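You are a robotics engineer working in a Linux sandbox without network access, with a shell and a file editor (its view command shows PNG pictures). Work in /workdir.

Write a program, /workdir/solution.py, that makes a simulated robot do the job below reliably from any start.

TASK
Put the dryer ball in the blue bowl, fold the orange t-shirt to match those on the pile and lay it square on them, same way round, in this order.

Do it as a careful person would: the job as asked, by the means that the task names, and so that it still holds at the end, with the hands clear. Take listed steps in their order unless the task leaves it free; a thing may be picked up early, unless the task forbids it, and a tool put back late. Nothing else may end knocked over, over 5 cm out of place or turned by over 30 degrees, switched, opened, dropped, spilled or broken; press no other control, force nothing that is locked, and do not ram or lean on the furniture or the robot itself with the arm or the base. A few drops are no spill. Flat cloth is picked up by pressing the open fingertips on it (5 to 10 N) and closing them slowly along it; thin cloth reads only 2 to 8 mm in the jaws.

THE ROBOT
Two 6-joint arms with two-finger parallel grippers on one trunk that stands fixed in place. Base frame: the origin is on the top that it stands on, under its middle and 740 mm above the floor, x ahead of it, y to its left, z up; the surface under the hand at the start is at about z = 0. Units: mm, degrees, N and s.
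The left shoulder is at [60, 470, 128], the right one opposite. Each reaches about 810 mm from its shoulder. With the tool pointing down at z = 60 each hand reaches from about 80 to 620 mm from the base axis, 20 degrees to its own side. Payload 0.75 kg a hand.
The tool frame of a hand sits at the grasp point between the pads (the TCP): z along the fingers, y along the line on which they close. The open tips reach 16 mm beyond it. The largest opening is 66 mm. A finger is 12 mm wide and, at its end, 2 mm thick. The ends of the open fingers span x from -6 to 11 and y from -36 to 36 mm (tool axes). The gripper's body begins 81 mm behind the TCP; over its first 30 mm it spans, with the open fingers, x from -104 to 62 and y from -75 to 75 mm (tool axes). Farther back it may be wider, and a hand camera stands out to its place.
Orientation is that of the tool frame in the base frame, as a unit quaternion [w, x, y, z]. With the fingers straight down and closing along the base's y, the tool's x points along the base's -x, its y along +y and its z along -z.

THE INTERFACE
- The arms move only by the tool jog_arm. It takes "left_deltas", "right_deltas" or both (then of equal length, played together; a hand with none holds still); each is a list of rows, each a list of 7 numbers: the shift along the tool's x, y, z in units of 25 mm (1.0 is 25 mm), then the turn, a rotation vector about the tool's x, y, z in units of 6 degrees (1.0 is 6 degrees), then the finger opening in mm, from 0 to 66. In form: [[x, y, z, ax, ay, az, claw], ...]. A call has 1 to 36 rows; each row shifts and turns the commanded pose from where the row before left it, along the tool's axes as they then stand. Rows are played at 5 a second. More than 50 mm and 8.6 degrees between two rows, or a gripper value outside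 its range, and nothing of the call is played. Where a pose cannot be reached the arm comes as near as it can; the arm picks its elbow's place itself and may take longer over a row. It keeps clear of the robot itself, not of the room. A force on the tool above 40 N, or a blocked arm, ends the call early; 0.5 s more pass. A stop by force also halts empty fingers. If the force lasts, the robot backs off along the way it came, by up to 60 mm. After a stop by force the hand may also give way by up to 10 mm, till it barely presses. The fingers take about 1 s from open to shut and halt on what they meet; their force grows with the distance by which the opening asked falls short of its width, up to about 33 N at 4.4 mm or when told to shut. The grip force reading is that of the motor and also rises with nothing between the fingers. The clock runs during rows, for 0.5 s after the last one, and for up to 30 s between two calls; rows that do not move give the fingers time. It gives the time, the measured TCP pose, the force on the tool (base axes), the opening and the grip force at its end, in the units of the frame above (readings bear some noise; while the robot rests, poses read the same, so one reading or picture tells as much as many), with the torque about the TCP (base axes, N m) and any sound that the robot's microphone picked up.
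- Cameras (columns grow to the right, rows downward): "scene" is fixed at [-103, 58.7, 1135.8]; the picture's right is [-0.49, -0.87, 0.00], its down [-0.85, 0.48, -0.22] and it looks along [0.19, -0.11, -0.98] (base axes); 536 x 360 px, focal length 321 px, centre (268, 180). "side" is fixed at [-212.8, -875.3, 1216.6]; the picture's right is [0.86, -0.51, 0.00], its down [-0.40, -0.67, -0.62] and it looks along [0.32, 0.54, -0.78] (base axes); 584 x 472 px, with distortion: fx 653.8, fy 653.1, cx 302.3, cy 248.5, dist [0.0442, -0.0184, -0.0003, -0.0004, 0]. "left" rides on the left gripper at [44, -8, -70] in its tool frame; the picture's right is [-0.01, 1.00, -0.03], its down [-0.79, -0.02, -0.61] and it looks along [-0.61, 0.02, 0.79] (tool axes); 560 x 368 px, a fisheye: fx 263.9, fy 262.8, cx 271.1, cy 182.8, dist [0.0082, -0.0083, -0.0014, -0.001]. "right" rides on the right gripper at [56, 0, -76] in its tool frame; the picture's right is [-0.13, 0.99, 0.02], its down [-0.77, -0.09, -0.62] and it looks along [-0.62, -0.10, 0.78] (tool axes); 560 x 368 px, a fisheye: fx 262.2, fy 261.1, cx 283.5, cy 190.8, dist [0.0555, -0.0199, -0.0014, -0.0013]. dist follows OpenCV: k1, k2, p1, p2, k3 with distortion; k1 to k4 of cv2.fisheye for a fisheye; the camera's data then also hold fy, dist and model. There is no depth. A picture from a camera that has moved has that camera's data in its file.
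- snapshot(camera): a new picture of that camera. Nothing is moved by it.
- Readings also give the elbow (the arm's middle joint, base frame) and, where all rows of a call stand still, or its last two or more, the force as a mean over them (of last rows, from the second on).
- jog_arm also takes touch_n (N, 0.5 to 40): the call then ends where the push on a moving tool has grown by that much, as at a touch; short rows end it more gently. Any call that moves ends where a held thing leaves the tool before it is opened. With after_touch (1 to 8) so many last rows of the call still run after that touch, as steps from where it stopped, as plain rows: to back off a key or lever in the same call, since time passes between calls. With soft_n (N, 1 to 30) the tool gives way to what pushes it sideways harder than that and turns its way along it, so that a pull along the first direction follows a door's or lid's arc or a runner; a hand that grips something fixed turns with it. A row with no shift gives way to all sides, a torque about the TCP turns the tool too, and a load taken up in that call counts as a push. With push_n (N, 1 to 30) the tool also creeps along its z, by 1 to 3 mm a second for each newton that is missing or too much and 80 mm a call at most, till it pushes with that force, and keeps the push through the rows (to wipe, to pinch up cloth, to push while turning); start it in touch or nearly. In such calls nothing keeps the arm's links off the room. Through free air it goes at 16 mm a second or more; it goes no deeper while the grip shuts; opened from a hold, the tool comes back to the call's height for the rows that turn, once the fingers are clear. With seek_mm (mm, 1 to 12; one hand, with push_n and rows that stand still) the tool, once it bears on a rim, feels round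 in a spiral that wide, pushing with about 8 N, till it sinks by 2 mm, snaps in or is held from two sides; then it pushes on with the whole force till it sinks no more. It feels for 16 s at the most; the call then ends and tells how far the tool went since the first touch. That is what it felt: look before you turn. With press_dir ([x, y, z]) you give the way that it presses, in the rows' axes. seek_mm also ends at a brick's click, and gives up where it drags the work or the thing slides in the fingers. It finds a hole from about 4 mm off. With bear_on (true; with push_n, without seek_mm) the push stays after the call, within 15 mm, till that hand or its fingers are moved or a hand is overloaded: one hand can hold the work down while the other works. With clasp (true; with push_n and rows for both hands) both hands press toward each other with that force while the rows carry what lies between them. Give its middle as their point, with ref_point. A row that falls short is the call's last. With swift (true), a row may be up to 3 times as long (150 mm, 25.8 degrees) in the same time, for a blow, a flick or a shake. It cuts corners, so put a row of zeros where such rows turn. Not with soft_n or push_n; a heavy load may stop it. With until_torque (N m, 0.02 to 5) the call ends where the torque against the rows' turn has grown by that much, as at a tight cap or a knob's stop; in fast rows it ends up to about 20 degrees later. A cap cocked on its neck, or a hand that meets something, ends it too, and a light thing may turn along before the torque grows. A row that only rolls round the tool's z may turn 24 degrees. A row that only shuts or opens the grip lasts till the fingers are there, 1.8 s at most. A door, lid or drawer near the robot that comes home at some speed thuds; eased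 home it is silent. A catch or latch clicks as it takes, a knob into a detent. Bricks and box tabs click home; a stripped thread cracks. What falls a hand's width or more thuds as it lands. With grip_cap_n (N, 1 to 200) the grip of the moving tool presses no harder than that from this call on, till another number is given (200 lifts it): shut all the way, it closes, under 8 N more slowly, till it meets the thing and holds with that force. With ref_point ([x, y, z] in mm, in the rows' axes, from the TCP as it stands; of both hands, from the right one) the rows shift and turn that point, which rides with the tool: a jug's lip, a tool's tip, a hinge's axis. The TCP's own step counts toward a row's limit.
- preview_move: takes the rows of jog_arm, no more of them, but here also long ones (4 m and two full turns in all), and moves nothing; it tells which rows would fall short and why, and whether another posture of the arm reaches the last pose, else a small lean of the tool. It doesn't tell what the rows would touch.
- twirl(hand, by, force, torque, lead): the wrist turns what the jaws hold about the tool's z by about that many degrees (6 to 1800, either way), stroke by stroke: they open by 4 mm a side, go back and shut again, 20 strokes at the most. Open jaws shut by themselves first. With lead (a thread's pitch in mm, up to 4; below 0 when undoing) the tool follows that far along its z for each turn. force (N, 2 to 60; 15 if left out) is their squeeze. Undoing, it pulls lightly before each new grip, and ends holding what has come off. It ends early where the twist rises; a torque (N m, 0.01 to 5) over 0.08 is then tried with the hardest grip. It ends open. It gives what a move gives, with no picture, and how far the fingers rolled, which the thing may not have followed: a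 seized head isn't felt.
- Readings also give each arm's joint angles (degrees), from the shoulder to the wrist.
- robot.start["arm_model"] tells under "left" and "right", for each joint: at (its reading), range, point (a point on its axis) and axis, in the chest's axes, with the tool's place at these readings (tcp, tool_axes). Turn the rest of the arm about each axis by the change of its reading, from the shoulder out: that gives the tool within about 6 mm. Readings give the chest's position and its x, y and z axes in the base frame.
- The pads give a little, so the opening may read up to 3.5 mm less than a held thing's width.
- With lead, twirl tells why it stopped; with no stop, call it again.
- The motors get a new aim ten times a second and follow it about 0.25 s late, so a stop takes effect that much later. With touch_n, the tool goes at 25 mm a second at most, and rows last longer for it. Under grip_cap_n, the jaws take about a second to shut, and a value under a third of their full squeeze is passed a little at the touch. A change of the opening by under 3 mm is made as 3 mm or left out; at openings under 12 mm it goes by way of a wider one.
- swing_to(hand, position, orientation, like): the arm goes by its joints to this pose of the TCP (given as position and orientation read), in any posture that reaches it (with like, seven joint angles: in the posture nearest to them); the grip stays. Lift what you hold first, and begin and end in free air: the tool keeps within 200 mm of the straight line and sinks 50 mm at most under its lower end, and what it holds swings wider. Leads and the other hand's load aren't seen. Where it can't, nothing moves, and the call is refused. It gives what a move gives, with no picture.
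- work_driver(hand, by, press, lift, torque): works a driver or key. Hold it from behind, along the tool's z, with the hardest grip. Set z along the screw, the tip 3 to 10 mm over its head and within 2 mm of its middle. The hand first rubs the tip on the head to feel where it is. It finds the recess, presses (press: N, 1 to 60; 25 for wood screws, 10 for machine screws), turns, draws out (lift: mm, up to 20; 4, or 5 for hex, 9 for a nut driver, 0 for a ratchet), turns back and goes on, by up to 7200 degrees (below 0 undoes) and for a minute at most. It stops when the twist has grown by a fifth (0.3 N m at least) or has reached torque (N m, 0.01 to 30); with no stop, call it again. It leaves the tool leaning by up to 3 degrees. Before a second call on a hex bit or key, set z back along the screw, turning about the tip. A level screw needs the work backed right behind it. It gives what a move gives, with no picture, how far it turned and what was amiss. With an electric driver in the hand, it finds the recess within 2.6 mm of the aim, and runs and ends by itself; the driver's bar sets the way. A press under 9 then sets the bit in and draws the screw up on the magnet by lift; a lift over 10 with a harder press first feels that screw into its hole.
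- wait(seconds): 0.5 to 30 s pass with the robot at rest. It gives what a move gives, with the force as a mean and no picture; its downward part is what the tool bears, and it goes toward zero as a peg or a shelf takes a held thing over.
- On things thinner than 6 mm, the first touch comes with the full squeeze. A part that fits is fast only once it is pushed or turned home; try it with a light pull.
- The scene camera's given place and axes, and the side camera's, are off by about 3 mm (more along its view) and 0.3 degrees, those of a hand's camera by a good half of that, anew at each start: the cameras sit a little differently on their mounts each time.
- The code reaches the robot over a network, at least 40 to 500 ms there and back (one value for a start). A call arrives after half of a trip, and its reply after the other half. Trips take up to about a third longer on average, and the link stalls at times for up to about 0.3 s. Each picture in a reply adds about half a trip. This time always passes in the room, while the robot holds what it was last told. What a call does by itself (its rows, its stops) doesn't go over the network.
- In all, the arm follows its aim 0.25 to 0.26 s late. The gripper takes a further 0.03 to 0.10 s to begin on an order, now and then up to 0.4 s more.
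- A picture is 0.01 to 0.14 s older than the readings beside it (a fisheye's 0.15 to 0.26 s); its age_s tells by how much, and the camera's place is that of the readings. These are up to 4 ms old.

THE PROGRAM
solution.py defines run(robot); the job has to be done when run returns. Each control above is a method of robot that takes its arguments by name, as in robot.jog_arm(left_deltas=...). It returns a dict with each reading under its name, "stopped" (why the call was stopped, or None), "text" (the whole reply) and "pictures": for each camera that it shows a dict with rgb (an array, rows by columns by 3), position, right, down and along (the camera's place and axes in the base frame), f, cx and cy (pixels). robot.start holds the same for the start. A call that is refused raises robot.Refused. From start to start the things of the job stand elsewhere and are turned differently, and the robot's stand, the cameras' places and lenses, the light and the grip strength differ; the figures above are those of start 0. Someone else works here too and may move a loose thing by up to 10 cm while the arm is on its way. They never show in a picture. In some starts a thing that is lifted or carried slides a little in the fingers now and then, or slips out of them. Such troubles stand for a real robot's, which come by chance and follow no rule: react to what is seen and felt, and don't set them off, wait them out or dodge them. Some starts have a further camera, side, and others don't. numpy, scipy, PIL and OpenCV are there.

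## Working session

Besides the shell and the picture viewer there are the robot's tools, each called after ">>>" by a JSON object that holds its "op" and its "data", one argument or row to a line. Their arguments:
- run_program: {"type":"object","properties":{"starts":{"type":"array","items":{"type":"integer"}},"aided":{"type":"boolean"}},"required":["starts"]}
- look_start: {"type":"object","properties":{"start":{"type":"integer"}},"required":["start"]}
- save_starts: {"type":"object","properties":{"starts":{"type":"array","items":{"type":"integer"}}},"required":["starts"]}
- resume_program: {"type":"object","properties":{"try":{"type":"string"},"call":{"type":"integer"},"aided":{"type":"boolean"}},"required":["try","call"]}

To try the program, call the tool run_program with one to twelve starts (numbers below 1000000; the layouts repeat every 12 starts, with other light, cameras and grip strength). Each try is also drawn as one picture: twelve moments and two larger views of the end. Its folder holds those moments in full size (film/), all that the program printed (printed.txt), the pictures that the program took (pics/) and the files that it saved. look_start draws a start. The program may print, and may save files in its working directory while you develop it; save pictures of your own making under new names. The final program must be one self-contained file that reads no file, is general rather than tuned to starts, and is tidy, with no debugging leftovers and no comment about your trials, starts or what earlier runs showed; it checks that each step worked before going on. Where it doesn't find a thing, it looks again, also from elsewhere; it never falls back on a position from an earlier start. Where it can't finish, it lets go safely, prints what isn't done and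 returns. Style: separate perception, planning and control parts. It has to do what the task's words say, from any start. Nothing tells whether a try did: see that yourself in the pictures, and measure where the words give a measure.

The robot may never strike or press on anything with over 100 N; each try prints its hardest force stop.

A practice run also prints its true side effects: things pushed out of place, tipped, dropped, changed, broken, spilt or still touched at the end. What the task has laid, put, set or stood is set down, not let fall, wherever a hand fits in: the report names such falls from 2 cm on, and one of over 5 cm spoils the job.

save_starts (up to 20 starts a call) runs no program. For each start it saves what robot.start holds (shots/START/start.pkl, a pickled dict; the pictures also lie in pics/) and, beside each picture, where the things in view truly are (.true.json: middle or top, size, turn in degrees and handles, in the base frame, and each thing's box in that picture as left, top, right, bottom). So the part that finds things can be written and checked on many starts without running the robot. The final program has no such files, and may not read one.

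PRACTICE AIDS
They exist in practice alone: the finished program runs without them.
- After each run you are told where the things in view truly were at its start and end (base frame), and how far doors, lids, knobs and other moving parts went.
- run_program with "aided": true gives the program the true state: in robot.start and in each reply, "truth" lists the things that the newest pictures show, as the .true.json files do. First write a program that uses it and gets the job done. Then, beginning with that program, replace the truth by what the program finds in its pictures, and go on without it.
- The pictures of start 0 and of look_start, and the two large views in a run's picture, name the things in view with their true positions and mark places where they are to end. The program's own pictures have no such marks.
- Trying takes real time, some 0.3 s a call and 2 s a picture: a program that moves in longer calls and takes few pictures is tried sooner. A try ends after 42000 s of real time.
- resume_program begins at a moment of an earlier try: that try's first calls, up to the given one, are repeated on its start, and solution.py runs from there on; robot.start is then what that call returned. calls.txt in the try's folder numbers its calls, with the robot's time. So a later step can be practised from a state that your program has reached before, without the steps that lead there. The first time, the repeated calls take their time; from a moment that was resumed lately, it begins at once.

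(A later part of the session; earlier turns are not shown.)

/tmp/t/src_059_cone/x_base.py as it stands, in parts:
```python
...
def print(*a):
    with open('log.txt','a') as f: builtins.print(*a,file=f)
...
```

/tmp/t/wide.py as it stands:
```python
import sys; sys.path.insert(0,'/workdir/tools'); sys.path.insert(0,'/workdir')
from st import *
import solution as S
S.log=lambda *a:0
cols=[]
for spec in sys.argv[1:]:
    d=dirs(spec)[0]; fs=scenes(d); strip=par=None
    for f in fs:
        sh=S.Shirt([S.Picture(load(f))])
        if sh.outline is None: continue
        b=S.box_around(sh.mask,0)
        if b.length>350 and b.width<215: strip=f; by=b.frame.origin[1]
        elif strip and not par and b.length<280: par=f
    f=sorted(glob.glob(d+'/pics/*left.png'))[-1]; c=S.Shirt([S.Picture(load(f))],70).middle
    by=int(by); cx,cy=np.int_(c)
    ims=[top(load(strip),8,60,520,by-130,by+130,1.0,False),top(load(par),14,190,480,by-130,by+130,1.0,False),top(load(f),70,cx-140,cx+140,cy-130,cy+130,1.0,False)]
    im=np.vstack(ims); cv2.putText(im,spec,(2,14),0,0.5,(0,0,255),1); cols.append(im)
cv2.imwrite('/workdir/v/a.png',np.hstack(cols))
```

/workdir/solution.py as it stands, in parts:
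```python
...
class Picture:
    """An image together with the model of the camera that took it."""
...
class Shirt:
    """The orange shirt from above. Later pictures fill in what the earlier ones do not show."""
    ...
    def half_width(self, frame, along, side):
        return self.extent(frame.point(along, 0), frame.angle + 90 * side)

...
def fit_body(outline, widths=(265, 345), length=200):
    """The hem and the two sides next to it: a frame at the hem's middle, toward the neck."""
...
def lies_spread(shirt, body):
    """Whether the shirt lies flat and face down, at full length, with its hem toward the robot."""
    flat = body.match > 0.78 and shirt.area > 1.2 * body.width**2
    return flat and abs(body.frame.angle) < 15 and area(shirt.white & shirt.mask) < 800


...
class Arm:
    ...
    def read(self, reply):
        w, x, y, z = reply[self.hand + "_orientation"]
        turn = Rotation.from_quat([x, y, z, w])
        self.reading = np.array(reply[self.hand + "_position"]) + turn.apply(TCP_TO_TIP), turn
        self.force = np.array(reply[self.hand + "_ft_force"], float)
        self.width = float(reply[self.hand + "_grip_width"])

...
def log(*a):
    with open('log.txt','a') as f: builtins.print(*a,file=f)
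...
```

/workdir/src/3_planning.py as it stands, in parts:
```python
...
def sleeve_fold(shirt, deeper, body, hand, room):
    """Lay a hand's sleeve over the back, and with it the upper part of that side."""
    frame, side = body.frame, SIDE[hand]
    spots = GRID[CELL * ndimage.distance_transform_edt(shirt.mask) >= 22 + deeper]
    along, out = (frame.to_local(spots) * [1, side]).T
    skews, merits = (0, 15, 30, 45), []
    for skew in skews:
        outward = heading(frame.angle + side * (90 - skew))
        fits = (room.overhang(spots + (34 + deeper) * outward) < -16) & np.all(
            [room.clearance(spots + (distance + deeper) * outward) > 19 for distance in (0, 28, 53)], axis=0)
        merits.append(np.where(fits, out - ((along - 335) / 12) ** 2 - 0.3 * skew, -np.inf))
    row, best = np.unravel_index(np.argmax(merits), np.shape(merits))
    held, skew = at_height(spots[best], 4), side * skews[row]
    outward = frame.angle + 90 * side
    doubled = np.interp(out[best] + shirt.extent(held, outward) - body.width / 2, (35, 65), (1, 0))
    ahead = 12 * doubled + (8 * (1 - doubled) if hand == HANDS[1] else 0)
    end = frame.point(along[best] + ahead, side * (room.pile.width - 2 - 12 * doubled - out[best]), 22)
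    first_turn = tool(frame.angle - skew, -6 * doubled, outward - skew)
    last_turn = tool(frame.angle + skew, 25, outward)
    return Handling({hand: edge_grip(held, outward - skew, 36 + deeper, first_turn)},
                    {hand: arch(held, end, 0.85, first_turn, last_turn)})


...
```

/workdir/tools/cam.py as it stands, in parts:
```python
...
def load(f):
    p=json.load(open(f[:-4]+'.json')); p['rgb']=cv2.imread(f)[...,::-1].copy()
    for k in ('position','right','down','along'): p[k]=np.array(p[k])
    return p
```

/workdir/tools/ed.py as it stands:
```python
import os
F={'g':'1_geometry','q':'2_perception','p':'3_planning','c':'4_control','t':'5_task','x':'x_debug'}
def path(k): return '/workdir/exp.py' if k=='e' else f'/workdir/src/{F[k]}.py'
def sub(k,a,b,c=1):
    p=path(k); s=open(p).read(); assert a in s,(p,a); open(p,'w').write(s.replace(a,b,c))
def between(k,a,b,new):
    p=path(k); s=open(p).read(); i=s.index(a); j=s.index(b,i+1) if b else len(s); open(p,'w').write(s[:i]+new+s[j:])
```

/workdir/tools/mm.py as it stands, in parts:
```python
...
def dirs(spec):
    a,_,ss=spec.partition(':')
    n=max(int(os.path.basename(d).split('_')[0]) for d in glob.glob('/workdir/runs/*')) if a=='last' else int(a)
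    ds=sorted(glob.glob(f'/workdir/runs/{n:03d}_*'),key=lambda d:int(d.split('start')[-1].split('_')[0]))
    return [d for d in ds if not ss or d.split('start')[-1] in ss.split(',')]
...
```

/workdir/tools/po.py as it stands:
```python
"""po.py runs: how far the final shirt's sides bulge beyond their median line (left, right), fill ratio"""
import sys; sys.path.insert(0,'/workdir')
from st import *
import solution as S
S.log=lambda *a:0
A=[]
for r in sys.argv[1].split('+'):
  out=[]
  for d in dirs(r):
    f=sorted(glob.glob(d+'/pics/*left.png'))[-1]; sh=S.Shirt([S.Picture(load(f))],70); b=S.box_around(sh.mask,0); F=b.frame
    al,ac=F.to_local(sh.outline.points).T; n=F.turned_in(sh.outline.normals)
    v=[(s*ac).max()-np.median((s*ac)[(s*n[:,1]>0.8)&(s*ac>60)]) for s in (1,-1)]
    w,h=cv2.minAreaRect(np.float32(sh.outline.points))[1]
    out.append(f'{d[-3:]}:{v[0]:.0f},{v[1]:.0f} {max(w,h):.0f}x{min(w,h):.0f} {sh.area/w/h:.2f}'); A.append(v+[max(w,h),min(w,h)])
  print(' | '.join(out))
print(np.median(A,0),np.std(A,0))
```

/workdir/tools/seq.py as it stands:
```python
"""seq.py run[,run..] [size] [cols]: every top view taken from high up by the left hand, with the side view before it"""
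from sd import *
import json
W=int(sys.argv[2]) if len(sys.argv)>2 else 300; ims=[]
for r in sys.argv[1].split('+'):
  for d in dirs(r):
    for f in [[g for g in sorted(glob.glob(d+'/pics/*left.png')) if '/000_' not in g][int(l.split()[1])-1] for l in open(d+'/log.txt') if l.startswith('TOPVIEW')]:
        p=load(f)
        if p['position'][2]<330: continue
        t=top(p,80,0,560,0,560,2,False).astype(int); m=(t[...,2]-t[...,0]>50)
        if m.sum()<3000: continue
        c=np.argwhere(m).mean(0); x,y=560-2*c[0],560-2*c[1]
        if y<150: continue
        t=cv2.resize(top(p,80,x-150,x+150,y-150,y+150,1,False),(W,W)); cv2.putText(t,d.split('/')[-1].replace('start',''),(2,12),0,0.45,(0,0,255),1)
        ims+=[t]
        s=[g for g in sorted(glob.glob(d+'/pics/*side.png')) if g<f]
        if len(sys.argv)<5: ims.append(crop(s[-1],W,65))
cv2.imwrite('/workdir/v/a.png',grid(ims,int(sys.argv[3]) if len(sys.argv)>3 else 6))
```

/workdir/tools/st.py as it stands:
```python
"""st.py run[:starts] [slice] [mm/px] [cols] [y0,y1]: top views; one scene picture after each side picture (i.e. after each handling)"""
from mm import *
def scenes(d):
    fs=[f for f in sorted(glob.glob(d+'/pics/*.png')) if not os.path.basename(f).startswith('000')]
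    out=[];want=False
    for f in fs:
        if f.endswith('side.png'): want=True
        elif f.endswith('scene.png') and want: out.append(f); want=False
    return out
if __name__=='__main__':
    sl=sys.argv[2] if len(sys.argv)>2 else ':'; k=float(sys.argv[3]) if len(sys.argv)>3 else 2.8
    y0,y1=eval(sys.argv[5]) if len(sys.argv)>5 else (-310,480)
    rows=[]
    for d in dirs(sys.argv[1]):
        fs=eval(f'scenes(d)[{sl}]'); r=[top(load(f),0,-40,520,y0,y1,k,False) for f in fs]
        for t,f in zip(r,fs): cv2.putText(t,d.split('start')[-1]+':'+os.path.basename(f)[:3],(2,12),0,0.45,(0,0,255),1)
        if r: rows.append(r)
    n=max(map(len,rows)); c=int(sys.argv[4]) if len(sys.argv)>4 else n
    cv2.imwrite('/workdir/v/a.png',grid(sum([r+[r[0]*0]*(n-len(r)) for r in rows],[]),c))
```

View /workdir/v/a.png

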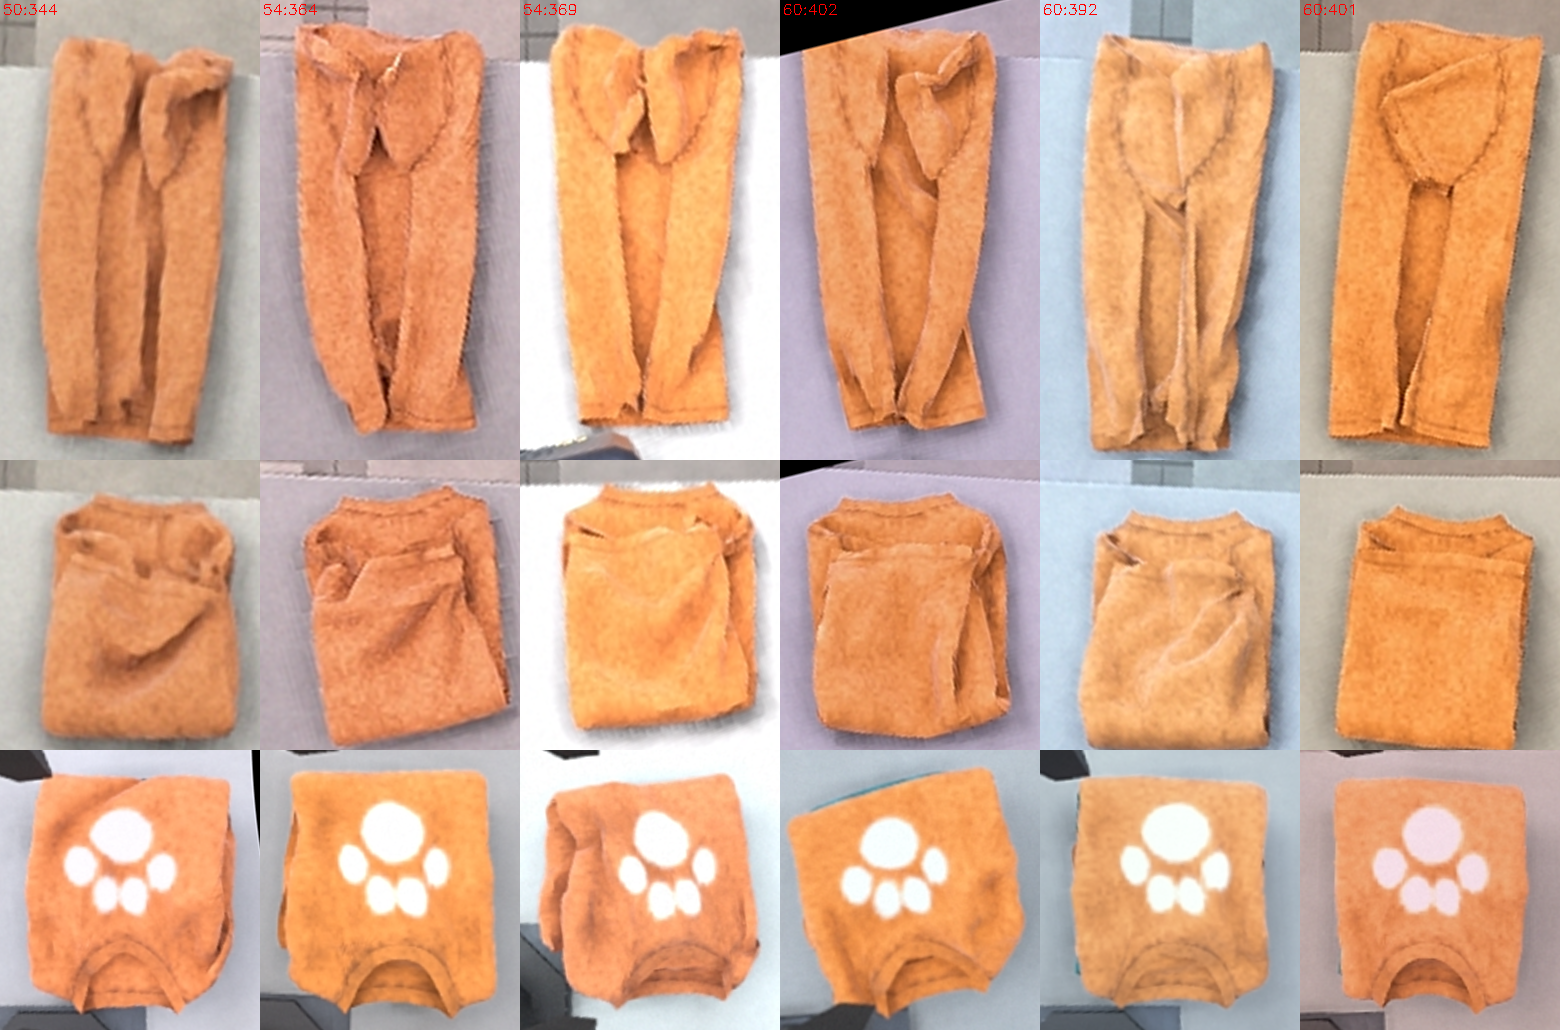

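```bash
cd /workdir/tools; cat > /tmp/t/dbl.py <<'E'
import sys,re,pickle; sys.path.insert(0,'/workdir/tools'); sys.path.insert(0,'/workdir')
from st import *
import solution as S
S.log=lambda *a:0
C=pickle.load(open('/tmp/t/dbl.pkl','rb')) if os.path.exists('/tmp/t/dbl.pkl') else {}
for r in sys.argv[1:]:
  for d in dirs(r):
    if d in C: continue
    try:
        L=open(d+'/log.txt').read()
        for f in scenes(d)[1:4]:
            sh=S.Shirt([S.Picture(load(f))]); b=S.fit_body(sh.outline)
            if b and S.lies_spread(sh,b): break
        else: continue
        ex=[sh.half_width(b.frame,335,s)-b.width/2 for s in (1,-1)]
        st=[sum(map(int,p.split('+'))) for p in re.findall(r'PROF strip (.*)',L)[-1].split()]
        fin=int(re.findall(r'final L\d+ W(\d+)',L)[0]); par=int(re.findall(r'parcel L\d+ W(\d+)',L)[0])
        f=sorted(glob.glob(d+'/pics/*left.png'))[-1]; t=S.Shirt([S.Picture(load(f))],70)
        C[d]=[int(r),int(d[-3:]),*np.int_(ex),int(b.width),*st,par,fin,int(min(cv2.minAreaRect(np.float32(t.outline.points))[1]))]
    except Exception as e: print(d[-12:],'skip')
pickle.dump(C,open('/tmp/t/dbl.pkl','wb'))
a=np.array([v for v in C.values() if v[-2]>140 and str(v[0]) in sys.argv[1:]]); dl,dr=(a[:,k]<50 for k in (2,3))
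print('cols exL exR bodyW s25 s200 s340 parcel scene top')
for l in (0,1):
  for r in (0,1):
    m=(dl==l)&(dr==r)
    if m.any(): print(l,r,m.sum(),np.int_(a[m,2:].mean(0).round()),np.int_(a[m,2:].std(0).round()),sorted(int(x) for x in (a[m,-1]+a[m,-2])//2))
E
python /tmp/t/dbl.py 49 50 51 52 53 54 55 57 60 2>&1 | tail -12
```

```text
057_start392 skip
cols exL exR bodyW s25 s200 s340 parcel scene top
0 0 25 [ 81  85 315 157 170 176 178 186 185] [ 6 12  5  5  5  6  5  5  6] [177, 178, 179, 179, 179, 180, 180, 181, 182, 184, 184, 184, 185, 186, 186, 186, 188, 188, 189, 189, 190, 192, 192, 192, 192]
0 1 27 [ 70  30 309 151 171 178 181 191 190] [13  9  6  7  6  6  6 10 10] [175, 177, 178, 179, 180, 182, 183, 186, 187, 187, 188, 189, 190, 191, 191, 192, 194, 194, 195, 195, 195, 195, 196, 199, 203, 206, 217]
1 0 14 [ 25  81 309 158 170 177 179 187 187] [10 15  6  7  5  7  7  7  9] [174, 174, 181, 181, 183, 184, 185, 187, 189, 192, 192, 193, 193, 201]
1 1 14 [ 29  38 307 151 173 183 186 196 182] [14  9  8  9  6  6  7 12 47] [100, 184, 185, 185, 186, 187, 189, 189, 195, 198, 201, 215, 215, 220]
```

```bash
cd /workdir/tools; python - <<'E'
from ed import *
sub('p','room.pile.width - 2 - 12 * doubled','room.pile.width - 2 - 23 * doubled')
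E
cd ..; ./mk; python /tmp/t/pl.py > /tmp/t/pl.out; grep -c 'FAIL\|WRAP' /tmp/t/pl.out
```

```text
unused ['START']
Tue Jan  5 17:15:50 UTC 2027
0
```

>>> {"op": "run_program", "data": {
  "starts": [402,364,369,344,408,409,410,411,413,415,418,419]
}}

```text
start 402: the program ran to its end; ended at 560 s after 305 calls; force stops 0; side effects: none; picture: runs/061_start402/film.png
truly, at the start (base frame, mm): dryer ball middle [23.0, 187.0, 17.0], turned -88.0 degrees; blue bowl top [365.0, -310.0, -6.0], turned 94.0 degrees; orange t-shirt middle [180.0, -134.0, 11.0], its own corners (two of the hem, then the upper outer ends) [[211.0, -162.0, -7.0], [232.0, -150.0, -8.0], [219.0, -46.0, -9.0], [226.0, -264.0, -8.0]], the middle of its top edge [155.0, -177.0, -8.0], 28% lying open; enamel bowl middle [365.0, -310.0, 11.0], turned 94.0 degrees; folded t-shirt middle [312.0, 358.0, 42.0], turned 102.0 degrees; folded t-shirt middle [307.0, 350.0, 21.0], turned 103.0 degrees; folded t-shirt middle [311.0, 355.0, 0.0], turned 100.0 degrees
truly, at the end (base frame, mm): dryer ball middle [363.0, -307.0, 21.0], turned -126.0 degrees; blue bowl top [365.0, -310.0, -6.0], turned 94.0 degrees; orange t-shirt middle [331.0, 341.0, 65.0], its own corners (two of the hem, then the upper outer ends) [[260.0, 301.0, 60.0], [252.0, 344.0, 63.0], [291.0, 337.0, 74.0], [295.0, 380.0, 64.0]], the middle of its top edge [213.0, 321.0, 54.0], 28% lying open; folded t-shirt middle [317.0, 352.0, 42.0], turned 102.0 degrees; folded t-shirt middle [312.0, 345.0, 21.0], turned 103.0 degrees; folded t-shirt middle [316.0, 347.0, 0.0], turned 101.0 degrees; enamel bowl middle [365.0, -310.0, 11.0], turned 94.0 degrees; side brush middle [273.0, 803.0, 33.0],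 turned 87.0 degrees; side brush middle [113.0, 812.0, 33.0], turned 87.0 degrees

start 364: the program ran to its end; ended at 367 s after 229 calls; force stops 0; side effects: none; picture: runs/061_start364/film.png
truly, at the start (base frame, mm): dryer ball middle [73.0, 311.0, 24.0], turned 72.0 degrees; blue bowl top [357.0, -252.0, 4.0], turned 75.0 degrees; orange t-shirt middle [249.0, 45.0, 21.0], its own corners (two of the hem, then the upper outer ends) [[280.0, 17.0, 2.0], [301.0, 28.0, 1.0], [290.0, 132.0, 1.0], [293.0, -85.0, 2.0]], the middle of its top edge [224.0, 3.0, 1.0], 28% lying open; enamel bowl middle [357.0, -252.0, 20.0], turned 75.0 degrees; folded t-shirt middle [284.0, 332.0, 52.0], turned 89.0 degrees; folded t-shirt middle [276.0, 326.0, 31.0], turned 90.0 degrees; folded t-shirt middle [283.0, 334.0, 10.0], turned 88.0 degrees
truly, at the end (base frame, mm): dryer ball middle [353.0, -249.0, 28.0], turned 32.0 degrees; blue bowl top [357.0, -252.0, 4.0], turned 75.0 degrees; orange t-shirt middle [293.0, 332.0, 76.0], its own corners (two of the hem, then the upper outer ends) [[211.0, 313.0, 71.0], [223.0, 338.0, 72.0], [263.0, 284.0, 77.0], [273.0, 391.0, 71.0]], the middle of its top edge [176.0, 329.0, 65.0], 26% lying open; folded t-shirt middle [285.0, 330.0, 52.0], turned 88.0 degrees; folded t-shirt middle [277.0, 324.0, 31.0], turned 90.0 degrees; folded t-shirt middle [285.0, 329.0, 10.0], turned 87.0 degrees; enamel bowl middle [357.0, -252.0, 20.0], turned 75.0 degrees

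start 369: the program ran to its end; ended at 301 s after 198 calls; force stops 0; side effects: none; picture: runs/061_start369/film.png
truly, at the start (base frame, mm): dryer ball middle [-4.0, 279.0, 23.0], turned 82.0 degrees; blue bowl top [240.0, -349.0, 2.0], turned 61.0 degrees; orange t-shirt middle [230.0, 13.0, 19.0], its own corners (two of the hem, then the upper outer ends) [[270.0, 0.0, 1.0], [285.0, 20.0, -1.0], [231.0, 109.0, -1.0], [325.0, -87.0, 0.0]], the middle of its top edge [225.0, -36.0, -1.0], 29% lying open; folded t-shirt middle [204.0, 274.0, 50.0], turned 92.0 degrees; folded t-shirt middle [196.0, 268.0, 29.0], turned 93.0 degrees; folded t-shirt middle [204.0, 277.0, 8.0], turned 90.0 degrees; enamel bowl middle [240.0, -349.0, 18.0], turned 61.0 degrees
truly, at the end (base frame, mm): dryer ball middle [243.0, -349.0, 27.0], turned 57.0 degrees; blue bowl top [240.0, -349.0, 2.0], turned 61.0 degrees; orange t-shirt middle [214.0, 274.0, 74.0], its own corners (two of the hem, then the upper outer ends) [[142.0, 253.0, 66.0], [151.0, 313.0, 64.0], [202.0, 253.0, 82.0], [156.0, 231.0, 78.0]], the middle of its top edge [101.0, 260.0, 62.0], 26% lying open; enamel bowl middle [240.0, -349.0, 18.0], turned 61.0 degrees; folded t-shirt middle [204.0, 274.0, 50.0], turned 92.0 degrees; folded t-shirt middle [196.0, 268.0, 29.0], turned 93.0 degrees; folded t-shirt middle [204.0, 277.0, 8.0], turned 90.0 degrees; side brush middle [192.0, 840.0, 39.0], turned 91.0 degrees

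start 344: the program ran to its end; ended at 396 s after 216 calls; force stops 0; side effects: none; picture: runs/061_start344/film.png
truly, at the start (base frame, mm): dryer ball middle [11.0, 204.0, 25.0], turned -77.0 degrees; blue bowl top [224.0, -253.0, 3.0], turned 101.0 degrees; orange t-shirt middle [243.0, 22.0, 20.0], its own corners (two of the hem, then the upper outer ends) [[284.0, 13.0, 1.0], [297.0, 34.0, 0.0], [236.0, 118.0, 0.0], [346.0, -69.0, 1.0]], the middle of its top edge [242.0, -27.0, 0.0], 29% lying open; enamel bowl middle [224.0, -253.0, 19.0], turned 101.0 degrees; folded t-shirt middle [305.0, 393.0, 51.0], turned 89.0 degrees; folded t-shirt middle [297.0, 386.0, 30.0], turned 90.0 degrees; folded t-shirt middle [305.0, 394.0, 9.0], turned 88.0 degrees
truly, at the end (base frame, mm): dryer ball middle [214.0, -253.0, 30.0], turned -81.0 degrees; blue bowl top [223.0, -251.0, 3.0], turned 104.0 degrees; orange t-shirt middle [311.0, 385.0, 76.0], its own corners (two of the hem, then the upper outer ends) [[236.0, 307.0, 62.0], [240.0, 420.0, 65.0], [299.0, 354.0, 80.0], [269.0, 357.0, 83.0]], the middle of its top edge [197.0, 378.0, 63.0], 28% lying open; folded t-shirt middle [310.0, 389.0, 51.0], turned 89.0 degrees; folded t-shirt middle [302.0, 381.0, 30.0], turned 91.0 degrees; folded t-shirt middle [309.0, 387.0, 9.0], turned 88.0 degrees; enamel bowl middle [223.0, -251.0, 19.0], turned 104.0 degrees; side brush middle [245.0, 907.0, 40.0], turned 88.0 degrees

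start 408: the program ran to its end; ended at 401 s after 225 calls; force stops 0; side effects: none; picture: runs/061_start408/film.png
truly, at the start (base frame, mm): dryer ball middle [100.0, 258.0, 27.0], turned 71.0 degrees; blue bowl top [272.0, -494.0, 3.0], turned 97.0 degrees; orange t-shirt middle [270.0, -110.0, 20.0], its own corners (two of the hem, then the upper outer ends) [[311.0, -109.0, 2.0], [319.0, -85.0, 1.0], [238.0, -19.0, 1.0], [392.0, -172.0, 1.0]], the middle of its top edge [281.0, -158.0, 1.0], 28% lying open; enamel bowl middle [272.0, -494.0, 19.0], turned 97.0 degrees; folded t-shirt middle [336.0, 383.0, 51.0], turned 91.0 degrees; folded t-shirt middle [328.0, 375.0, 30.0], turned 92.0 degrees; folded t-shirt middle [334.0, 384.0, 10.0], turned 89.0 degrees
truly, at the end (base frame, mm): dryer ball middle [268.0, -492.0, 31.0], turned 156.0 degrees; blue bowl top [272.0, -494.0, 3.0], turned 97.0 degrees; orange t-shirt middle [345.0, 375.0, 77.0], its own corners (two of the hem, then the upper outer ends) [[279.0, 370.0, 66.0], [273.0, 445.0, 73.0], [317.0, 361.0, 91.0], [293.0, 374.0, 76.0]], the middle of its top edge [233.0, 355.0, 63.0], 27% lying open; folded t-shirt middle [334.0, 380.0, 51.0], turned 92.0 degrees; enamel bowl middle [272.0, -494.0, 19.0], turned 97.0 degrees; folded t-shirt middle [327.0, 371.0, 30.0], turned 93.0 degrees; folded t-shirt middle [332.0, 376.0, 10.0], turned 91.0 degrees; side brush middle [265.0, 832.0, 41.0], turned 88.0 degrees; side brush middle [105.0, 838.0, 41.0], turned 88.0 degrees

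start 409: the program ran to its end; ended at 481 s after 275 calls; force stops 0; side effects: none; picture: runs/061_start409/film.png
truly, at the start (base frame, mm): dryer ball middle [56.0, 201.0, 26.0], turned -123.0 degrees; blue bowl top [237.0, -402.0, 3.0], turned 83.0 degrees; orange t-shirt middle [157.0, -86.0, 20.0], its own corners (two of the hem, then the upper outer ends) [[199.0, -91.0, 2.0], [209.0, -69.0, 0.0], [139.0, 9.0, 0.0], [269.0, -166.0, 1.0]], the middle of its top edge [161.0, -135.0, 0.0], 28% lying open; enamel bowl middle [237.0, -402.0, 20.0], turned 83.0 degrees; folded t-shirt middle [291.0, 293.0, 51.0], turned 96.0 degrees; folded t-shirt middle [285.0, 283.0, 30.0], turned 97.0 degrees; folded t-shirt middle [289.0, 289.0, 9.0], turned 95.0 degrees; side brush middle [284.0, 767.0, 39.0], turned 84.0 degrees
truly, at the end (base frame, mm): dryer ball middle [239.0, -408.0, 32.0], turned -106.0 degrees; blue bowl top [238.0, -402.0, 3.0], turned 82.0 degrees; orange t-shirt middle [305.0, 295.0, 77.0], its own corners (two of the hem, then the upper outer ends) [[229.0, 255.0, 75.0], [233.0, 292.0, 75.0], [289.0, 284.0, 87.0], [267.0, 340.0, 71.0]], the middle of its top edge [199.0, 271.0, 63.0], 26% lying open; enamel bowl middle [238.0, -402.0, 20.0], turned 82.0 degrees; folded t-shirt middle [293.0, 290.0, 51.0], turned 99.0 degrees; folded t-shirt middle [288.0, 281.0, 30.0], turned 100.0 degrees; folded t-shirt middle [292.0, 284.0, 9.0], turned 97.0 degrees; side brush middle [284.0, 767.0, 39.0], turned 84.0 degrees; side brush middle [125.0, 784.0, 39.0], turned 84.0 degrees

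start 410: the program ran to its end; ended at 422 s after 232 calls; force stops 0; side effects: none; picture: runs/061_start410/film.png
truly, at the start (base frame, mm): dryer ball middle [105.0, 292.0, 21.0], turned 118.0 degrees; blue bowl top [294.0, -416.0, -2.0], turned 52.0 degrees; orange t-shirt middle [205.0, -49.0, 15.0], its own corners (two of the hem, then the upper outer ends) [[239.0, -72.0, -4.0], [259.0, -58.0, -4.0], [233.0, 43.0, -5.0], [267.0, -171.0, -4.0]], the middle of its top edge [185.0, -94.0, -5.0], 29% lying open; enamel bowl middle [294.0, -416.0, 13.0], turned 52.0 degrees; folded t-shirt middle [301.0, 358.0, 46.0], turned 93.0 degrees; folded t-shirt middle [294.0, 351.0, 25.0], turned 95.0 degrees; folded t-shirt middle [300.0, 360.0, 4.0], turned 92.0 degrees
truly, at the end (base frame, mm): dryer ball middle [286.0, -413.0, 25.0], turned 42.0 degrees; blue bowl top [294.0, -416.0, -2.0], turned 52.0 degrees; orange t-shirt middle [313.0, 353.0, 72.0], its own corners (two of the hem, then the upper outer ends) [[245.0, 336.0, 62.0], [246.0, 352.0, 58.0], [304.0, 298.0, 78.0], [262.0, 379.0, 75.0]], the middle of its top edge [205.0, 345.0, 58.0], 24% lying open; folded t-shirt middle [302.0, 357.0, 46.0], turned 96.0 degrees; enamel bowl middle [294.0, -416.0, 13.0], turned 52.0 degrees; folded t-shirt middle [295.0, 347.0, 25.0], turned 97.0 degrees; folded t-shirt middle [300.0, 353.0, 4.0], turned 94.0 degrees; side brush middle [196.0, 818.0, 36.0], turned 92.0 degrees

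start 411: the program ran to its end; ended at 492 s after 292 calls; force stops 0; side effects: none; picture: runs/061_start411/film.png
truly, at the start (base frame, mm): dryer ball middle [18.0, 328.0, 21.0], turned -59.0 degrees; blue bowl top [158.0, -292.0, 0.0], turned 103.0 degrees; orange t-shirt middle [242.0, -38.0, 17.0], its own corners (two of the hem, then the upper outer ends) [[281.0, -51.0, -1.0], [296.0, -32.0, -2.0], [244.0, 59.0, -3.0], [334.0, -139.0, -2.0]], the middle of its top edge [235.0, -86.0, -3.0], 29% lying open; folded t-shirt middle [233.0, 254.0, 48.0], turned 107.0 degrees; folded t-shirt middle [229.0, 243.0, 27.0], turned 108.0 degrees; enamel bowl middle [158.0, -292.0, 17.0], turned 103.0 degrees; folded t-shirt middle [232.0, 250.0, 6.0], turned 105.0 degrees
truly, at the end (base frame, mm): dryer ball middle [155.0, -290.0, 25.0], turned -78.0 degrees; blue bowl top [158.0, -292.0, 0.0], turned 103.0 degrees; orange t-shirt middle [246.0, 254.0, 72.0], its own corners (two of the hem, then the upper outer ends) [[169.0, 223.0, 68.0], [172.0, 247.0, 73.0], [231.0, 203.0, 71.0], [219.0, 290.0, 67.0]], the middle of its top edge [149.0, 249.0, 60.0], 26% lying open; folded t-shirt middle [230.0, 249.0, 48.0], turned 100.0 degrees; folded t-shirt middle [224.0, 239.0, 27.0], turned 101.0 degrees; folded t-shirt middle [228.0, 244.0, 6.0], turned 99.0 degrees; enamel bowl middle [158.0, -292.0, 17.0], turned 103.0 degrees; side brush middle [139.0, 863.0, 34.0], turned 95.0 degrees

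start 413: the program ran to its end; ended at 412 s after 268 calls; force stops 0; side effects: none; picture: runs/061_start413/film.png
truly, at the start (base frame, mm): dryer ball middle [72.0, 268.0, 24.0], turned 17.0 degrees; blue bowl top [266.0, -323.0, 2.0], turned 69.0 degrees; orange t-shirt middle [296.0, -90.0, 18.0], its own corners (two of the hem, then the upper outer ends) [[328.0, -117.0, 0.0], [349.0, -104.0, -1.0], [333.0, -1.0, -1.0], [346.0, -218.0, -1.0]], the middle of its top edge [272.0, -133.0, -1.0], 29% lying open; enamel bowl middle [266.0, -323.0, 17.0], turned 69.0 degrees; folded t-shirt middle [307.0, 313.0, 50.0], turned 84.0 degrees; folded t-shirt middle [301.0, 312.0, 28.0], turned 85.0 degrees; folded t-shirt middle [308.0, 320.0, 8.0], turned 82.0 degrees
truly, at the end (base frame, mm): dryer ball middle [262.0, -320.0, 27.0], turned -28.0 degrees; blue bowl top [266.0, -323.0, 2.0], turned 69.0 degrees; orange t-shirt middle [315.0, 311.0, 75.0], its own corners (two of the hem, then the upper outer ends) [[235.0, 297.0, 71.0], [241.0, 336.0, 72.0], [289.0, 258.0, 76.0], [314.0, 370.0, 68.0]], the middle of its top edge [207.0, 318.0, 61.0], 25% lying open; folded t-shirt middle [308.0, 312.0, 50.0], turned 85.0 degrees; folded t-shirt middle [302.0, 310.0, 28.0], turned 86.0 degrees; enamel bowl middle [266.0, -323.0, 17.0], turned 69.0 degrees; folded t-shirt middle [308.0, 316.0, 8.0], turned 84.0 degrees; side brush middle [228.0, 833.0, 35.0], turned 89.0 degrees

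start 415: the program ran to its end; ended at 432 s after 242 calls; force stops 0; side effects: none; picture: runs/061_start415/film.png
truly, at the start (base frame, mm): dryer ball middle [33.0, 269.0, 16.0], turned -140.0 degrees; blue bowl top [150.0, -222.0, -6.0], turned 103.0 degrees; orange t-shirt middle [242.0, 55.0, 11.0], its own corners (two of the hem, then the upper outer ends) [[281.0, 40.0, -7.0], [297.0, 59.0, -8.0], [248.0, 151.0, -9.0], [330.0, -50.0, -8.0]], the middle of its top edge [233.0, 7.0, -8.0], 29% lying open; folded t-shirt middle [318.0, 385.0, 42.0], turned 100.0 degrees; folded t-shirt middle [312.0, 374.0, 21.0], turned 101.0 degrees; folded t-shirt middle [316.0, 382.0, 0.0], turned 98.0 degrees; enamel bowl middle [150.0, -222.0, 9.0], turned 103.0 degrees
truly, at the end (base frame, mm): dryer ball middle [147.0, -226.0, 20.0], turned -137.0 degrees; blue bowl top [150.0, -222.0, -6.0], turned 103.0 degrees; orange t-shirt middle [320.0, 373.0, 67.0], its own corners (two of the hem, then the upper outer ends) [[257.0, 345.0, 62.0], [251.0, 380.0, 62.0], [317.0, 322.0, 72.0], [267.0, 337.0, 74.0]], the middle of its top edge [218.0, 359.0, 54.0], 27% lying open; folded t-shirt middle [316.0, 379.0, 42.0], turned 103.0 degrees; folded t-shirt middle [311.0, 369.0, 21.0], turned 104.0 degrees; folded t-shirt middle [315.0, 372.0, 0.0], turned 102.0 degrees; enamel bowl middle [150.0, -222.0, 9.0], turned 103.0 degrees

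start 418: the program ran to its end; ended at 354 s after 226 calls; force stops 0; side effects: none; picture: runs/061_start418/film.png
truly, at the start (base frame, mm): dryer ball middle [-5.0, 331.0, 19.0], turned 40.0 degrees; blue bowl top [257.0, -308.0, -2.0], turned 53.0 degrees; orange t-shirt middle [179.0, -21.0, 15.0], its own corners (two of the hem, then the upper outer ends) [[221.0, -27.0, -3.0], [232.0, -6.0, -4.0], [165.0, 74.0, -5.0], [289.0, -104.0, -4.0]], the middle of its top edge [182.0, -70.0, -4.0], 29% lying open; enamel bowl middle [257.0, -308.0, 15.0], turned 53.0 degrees; folded t-shirt middle [281.0, 317.0, 46.0], turned 80.0 degrees; folded t-shirt middle [275.0, 320.0, 25.0], turned 81.0 degrees; folded t-shirt middle [282.0, 324.0, 4.0], turned 79.0 degrees
truly, at the end (base frame, mm): dryer ball middle [249.0, -309.0, 23.0], turned 80.0 degrees; blue bowl top [253.0, -310.0, -2.0], turned 53.0 degrees; orange t-shirt middle [289.0, 316.0, 71.0], its own corners (two of the hem, then the upper outer ends) [[206.0, 313.0, 62.0], [218.0, 336.0, 64.0], [268.0, 267.0, 71.0], [253.0, 368.0, 74.0]], the middle of its top edge [190.0, 332.0, 58.0], 25% lying open; folded t-shirt middle [281.0, 317.0, 46.0], turned 80.0 degrees; folded t-shirt middle [275.0, 320.0, 25.0], turned 81.0 degrees; folded t-shirt middle [282.0, 324.0, 4.0], turned 79.0 degrees; enamel bowl middle [253.0, -310.0, 15.0], turned 53.0 degrees; side brush middle [211.0, 829.0, 36.0], turned 90.0 degrees

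start 419: the program ran to its end; ended at 358 s after 237 calls; force stops 0; side effects: none; picture: runs/061_start419/film.png
truly, at the start (base frame, mm): dryer ball middle [52.0, 163.0, 23.0], turned 119.0 degrees; blue bowl top [221.0, -325.0, 0.0], turned 64.0 degrees; orange t-shirt middle [160.0, -83.0, 17.0], its own corners (two of the hem, then the upper outer ends) [[192.0, -110.0, -1.0], [213.0, -98.0, -3.0], [197.0, 6.0, -3.0], [210.0, -211.0, -2.0]], the middle of its top edge [136.0, -127.0, -3.0], 29% lying open; enamel bowl middle [221.0, -325.0, 17.0], turned 64.0 degrees; folded t-shirt middle [272.0, 296.0, 48.0], turned 105.0 degrees; folded t-shirt middle [267.0, 287.0, 27.0], turned 106.0 degrees; folded t-shirt middle [271.0, 292.0, 6.0], turned 104.0 degrees
truly, at the end (base frame, mm): dryer ball middle [211.0, -317.0, 27.0], turned 130.0 degrees; blue bowl top [219.0, -321.0, 0.0], turned 67.0 degrees; orange t-shirt middle [312.0, 314.0, 73.0], its own corners (two of the hem, then the upper outer ends) [[295.0, 359.0, 60.0], [230.0, 349.0, 60.0], [315.0, 324.0, 62.0], [333.0, 258.0, 59.0]], the middle of its top edge [185.0, 259.0, 60.0], 29% lying open; folded t-shirt middle [280.0, 300.0, 48.0], turned 101.0 degrees; folded t-shirt middle [275.0, 288.0, 27.0], turned 102.0 degrees; folded t-shirt middle [279.0, 294.0, 6.0], turned 100.0 degrees; enamel bowl middle [219.0, -321.0, 17.0], turned 67.0 degrees; side brush middle [192.0, 838.0, 34.0], turned 91.0 degrees
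```

```bash
cd /workdir; tools/sum 061 | cut -c1-200; cd tools; python po.py 61 | tail -13; python /tmp/t/dbl.py 61; rm -f ../v/a.png; python seq.py 61 270 6 1
```

```text
344 L238 W194 -> L222 W204 a0 [-9 0]
364 L237 W165 -> L228 W175 a4 [-5 3]
369 L236 W170 -> L229 W184 a1 [-1 2]
402 L238 W180 -> L240 W187 a1 [ -1 -13]
408 L234 W190 -> L221 W199 a2 [2 0]
409 L235 W180 -> L228 W184 a2 [2 4] SETBACK the dryer ball is no longer where it was ['attempt', 'persist', 'pu;SETBACK the dryer ball is no longer where it was ['attempt', 'persist', 'pu;SETBACK the 
410 L234 W176 -> L224 W179 a1 [-4 -1]
411 L234 W179 -> L232 W185 a1 [4 4]
413 L233 W173 -> L225 W190 a-1 [-4 4]
415 L235 W176 -> L235 W187 a3 [-10 -3]
418 L233 W174 -> L223 W188 a2 [-2 5]
419 L241 W184 -> L240 W198 a5 [7 1]
344:5,3 225x206 0.89 | 364:1,3 239x180 0.94 | 369:6,4 225x184 0.89 | 402:2,2 237x185 0.92 | 408:2,3 222x202 0.91 | 409:2,2 230x188 0.93 | 410:2,4 210x181 0.90 | 411:3,5 221x155 0.90 | 413:2,2 230x187 0.90 | 415:3,2 224x181 0.91 | 418:4,2 225x187 0.91 | 419:5,6 241x202 0.87
[  2.4   2.9 225.3 186. ] [ 1.6  1.2  8.3 12.8]
cols exL exR bodyW s25 s200 s340 parcel scene top
0 0 3 [ 79  77 314 158 170 174 175 186 175] [ 4 16  2  5  1  6  3  2 15] [169, 185, 187]
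0 1 2 [ 79  28 309 135 166 180 180 192 192] [ 5  0  1 20  4  8  4  6 10] [183, 200]
1 0 4 [ 26  70 313 157 168 174 175 181 183] [13 15  3  4  6  7  6  4  4] [177, 179, 185, 186]
1 1 3 [ 37  28 300 138 173 176 185 195 196] [ 9  2  3 12  7  9 10  8 10] [183, 199, 204]
```

View /workdir/v/a.png

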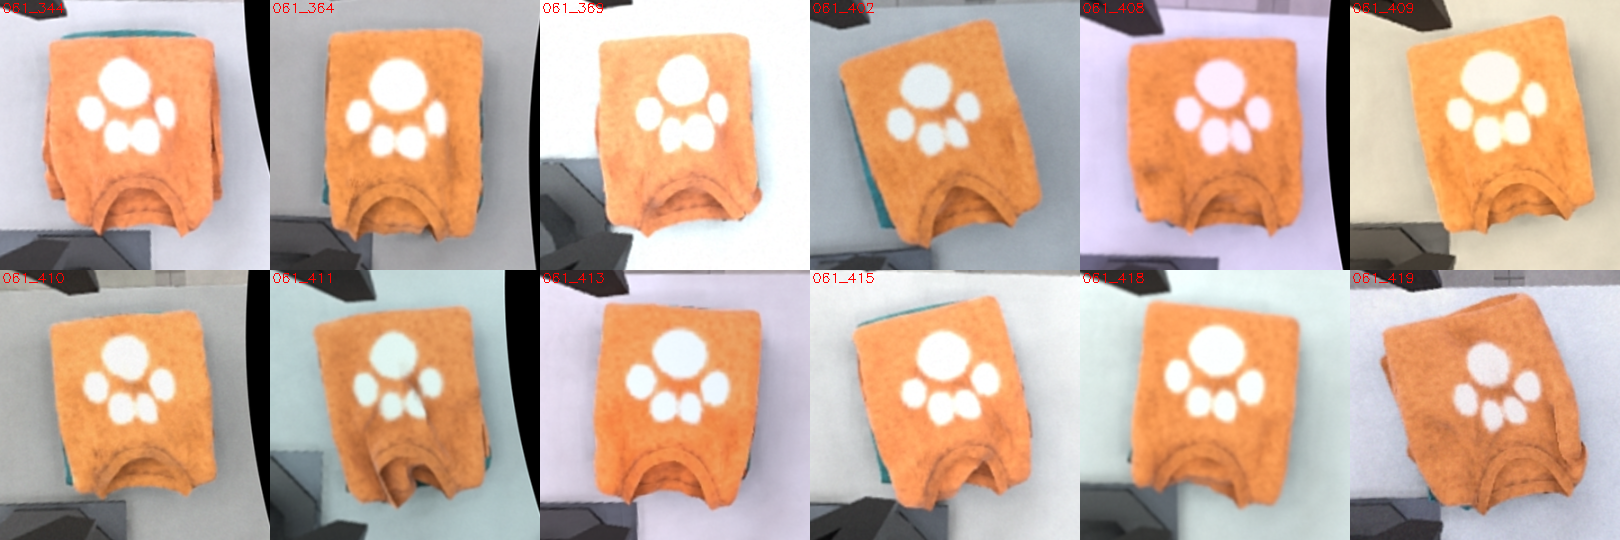

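```bash
cd /workdir; grep -n "SETBACK\|found the dryer\|pick_ball" runs/061_start409/log.txt | grep -v NOTE | cut -c1-125; for s in 411 419; do grep "lift_parcel\|stack/\|stroke\|take/pinch" runs/061_start$s/log.txt | tail -9 | cut -c1-150; echo; done; cd tools; rm -f ../v/a.png; python /tmp/t/wide.py 61:411 61:419 61:344; python - <<'E'
import cv2,numpy as np
a=cv2.imread('/workdir/v/a.png'); c=[a[:,i*260:i*260+260] for i in range(3)]
cv2.imwrite('/workdir/v/a.png',np.hstack([np.hstack([np.vstack([k[:460],np.zeros((k.shape[0]-920,260,3),np.uint8)]),k[460:]]) for k in c]))
E
```

```text
6:found the dryer ball Round(centre=array([ 57., 196.]), radius=np.float64(29.0))
32:found the dryer ball Round(centre=array([ 57., 196.]), radius=np.float64(29.0))
34:[35 51s/58] put_ball_in_bowl/pick_ball l[ 58 197 77] e[1 1 5] F[0 1 4] w65.9 L0
36:[37 54s/63] put_ball_in_bowl/pick_ball l[-21 190 76] e[2 1 4] F[0 0 3] w65.9 L0
38:[39 57s/67] put_ball_in_bowl/pick_ball l[-54 192 76] e[1 1 4] F[-1 0 3] w65.9 L0
39:[41 60s/71] put_ball_in_bowl/pick_ball l[-58 189 16] e[ 0 -1 3] F[0 0 3] w65.9 L0
40:[42 62s/73] put_ball_in_bowl/pick_ball l[-57 190 15] e[1 0 2] F[0 2 1] w54.5 L0
46:found the dryer ball Round(centre=array([359.,   4.]), radius=np.float64(23.0))
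48:[49 82s/97] put_ball_in_bowl/pick_ball r[357 3 76] e[-2 -1 4] F[1 1 3] w65.9 L0
49:SETBACK the dryer ball is no longer where it was ['attempt', 'persist', 'put_ball_in_bowl', 'pick_ball']
59:found the dryer ball Round(centre=array([359.,   4.]), radius=np.float64(23.0))
61:[61 100s/117] put_ball_in_bowl/pick_ball l[358 6 79] e[-1 2 7] F[0 0 2] w65.6 L0
62:[63 104s/121] put_ball_in_bowl/pick_ball l[346 -2 18] e[0 1 5] F[1 1 3] w65.6 L0
63:[64 106s/123] put_ball_in_bowl/pick_ball l[346 -2 16] e[0 1 3] F[ 4 -8 8] w54.5 L0
69:found the dryer ball Round(centre=array([353.,  -4.]), radius=np.float64(28.0))
71:[71 123s/140] put_ball_in_bowl/pick_ball r[353 -5 75] e[ 0 -1 3] F[-2 -2 3] w65.9 L0
72:SETBACK the dryer ball is no longer where it was ['attempt', 'persist', 'put_ball_in_bowl', 'pick_ball']
82:found the dryer ball Round(centre=array([353.,  -3.]), radius=np.float64(29.0))
84:[83 141s/161] put_ball_in_bowl/pick_ball r[350 -3 75] e[-3 0 3] F[1 1 4] w65.9 L0
85:SETBACK the dryer ball is no longer where it was ['attempt', 'persist', 'put_ball_in_bowl', 'pick_ball']
95:found the dryer ball Round(centre=array([353.,  -4.]), radius=np.float64(28.0))
97:[95 159s/181] put_ball_in_bowl/pick_ball r[354 -4 74] e[1 0 2] F[0 0 3] w65.9 L0
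98:[97 162s/185] put_ball_in_bowl/pick_ball r[354 10 17] e[ 1 -2 3] F[0 1 3] w65.9 L0
99:[98 164s/187] put_ball_in_bowl/pick_ball r[353 10 13] e[ 1 -2 -1] F[ 0 -1 5] w54.3 L0
[248 403s/1885] take/pinch l[385 14 4] e[ 8 -4 19] F[ 3 -1 13] w7.1 L22 | r[386 -62 3] e[ 7 1 14] F[ 4 1 12] w7.8 L24
[249 406s/1977] lift_parcel/carry l[258 35 165] e[-5 -4 -1] F[ 6 -13 -1] w6.5 L53 | r[258 -80 165] e[-4 3 -1] F[ 6 11 -1] w7.4 L55
[251 415s/2210] stack/carry l[196 276 110] e[ 5 -2 26] F[ 5 -7 1] w6.8 L32 | r[201 161 107] e[-2 4 23] F[ 4 17 0] w7.1 L37
[252 416s/2250] stack/carry l[192 275 91] e[ 1 -3 8] F[ 1 -5 4] w6.8 L32 | r[197 160 88] e[-7 3 4] F[ 1 10 3] w7.1 L38
[256 420s/2339] stack/stroke l[190 266 132] e[-3 4 0] F[-3 3 -2] w0.0 L31 | r[201 168 131] e[-1 -4 -1] F[ -5 -14 -3] w0.0 L38
[257 422s/2363] stroke/press l[198 257 74] e[ 2 -1 6] F[1 0 5] w0.0 L32 | r[203 176 69] e[-1 1 11] F[0 1 7] w0.0 L39
[258 423s/2392] stroke/press l[198 257 71] e[ 2 -1 6] F[0 0 7] w0.0 L32
[259 424s/2430] stack/stroke l[197 284 71] e[ 3 -4 6] F[ 5 -6 1] w0.0 L31 | r[202 161 69] e[-7 7 10] F[ 4 14 7] w0.0 L39
[260 426s/2456] stack/stroke l[195 285 129] e[-2 2 -2] F[ 0 -1 -5] w0.0 L29 | r[202 157 112] e[ 0 -4 -20] F[ 0 2 -5] w0.0 L36

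[181 265s/1716] bring_pile_in_reach/stroke l[359 30 56] e[ -4 4 -16] F[ 0 0 -5] w0.0 L13 | r[248 -91 63] e[ 1 -7 -9] F[ 0 1 -6] w0.0 L14
[207 302s/1868] take/pinch l[361 10 4] e[ 6 -3 16] F[ 3 -3 14] w8.2 L24 | r[366 -67 4] e[ 9 0 14] F[ 3 -1 13] w8.2 L25
[208 305s/1947] lift_parcel/carry l[233 27 167] e[ 0 0 -7] F[ 6 -8 0] w5.9 L54 | r[242 -97 170] e[ 3 -2 -4] F[6 5 0] w7.0 L55
[210 313s/2157] stack/carry l[268 302 117] e[37 1 34] F[7 0 1] w5.9 L36 | r[277 177 99] e[39 -3 15] F[10 19 -1] w6.6 L39
[211 315s/2217] stack/carry l[232 303 88] e[1 2 4] F[2 1 5] w5.9 L35 | r[243 176 75] e[ 5 -3 -9] F[ 5 13 2] w6.6 L38
[215 319s/2280] stack/stroke l[228 289 131] e[-4 4 -1] F[-6 2 -2] w0.0 L34 | r[238 189 129] e[ 0 -4 -3] F[ -6 -16 -3] w0.0 L38
[216 321s/2302] stroke/press l[237 282 73] e[1 1 5] F[1 0 5] w0.0 L35 | r[240 197 66] e[3 0 9] F[2 5 8] w0.0 L40
[217 322s/2341] stack/stroke l[236 307 72] e[ 2 -3 4] F[ 6 -6 2] w0.0 L35 | r[237 183 66] e[-4 7 9] F[ 6 18 6] w0.0 L40
[218 324s/2378] stack/stroke l[232 309 128] e[-4 2 -4] F[ 0 0 -5] w0.0 L34 | r[240 181 117] e[ 3 -2 -15] F[-3 -7 -4] w0.0 L37
```

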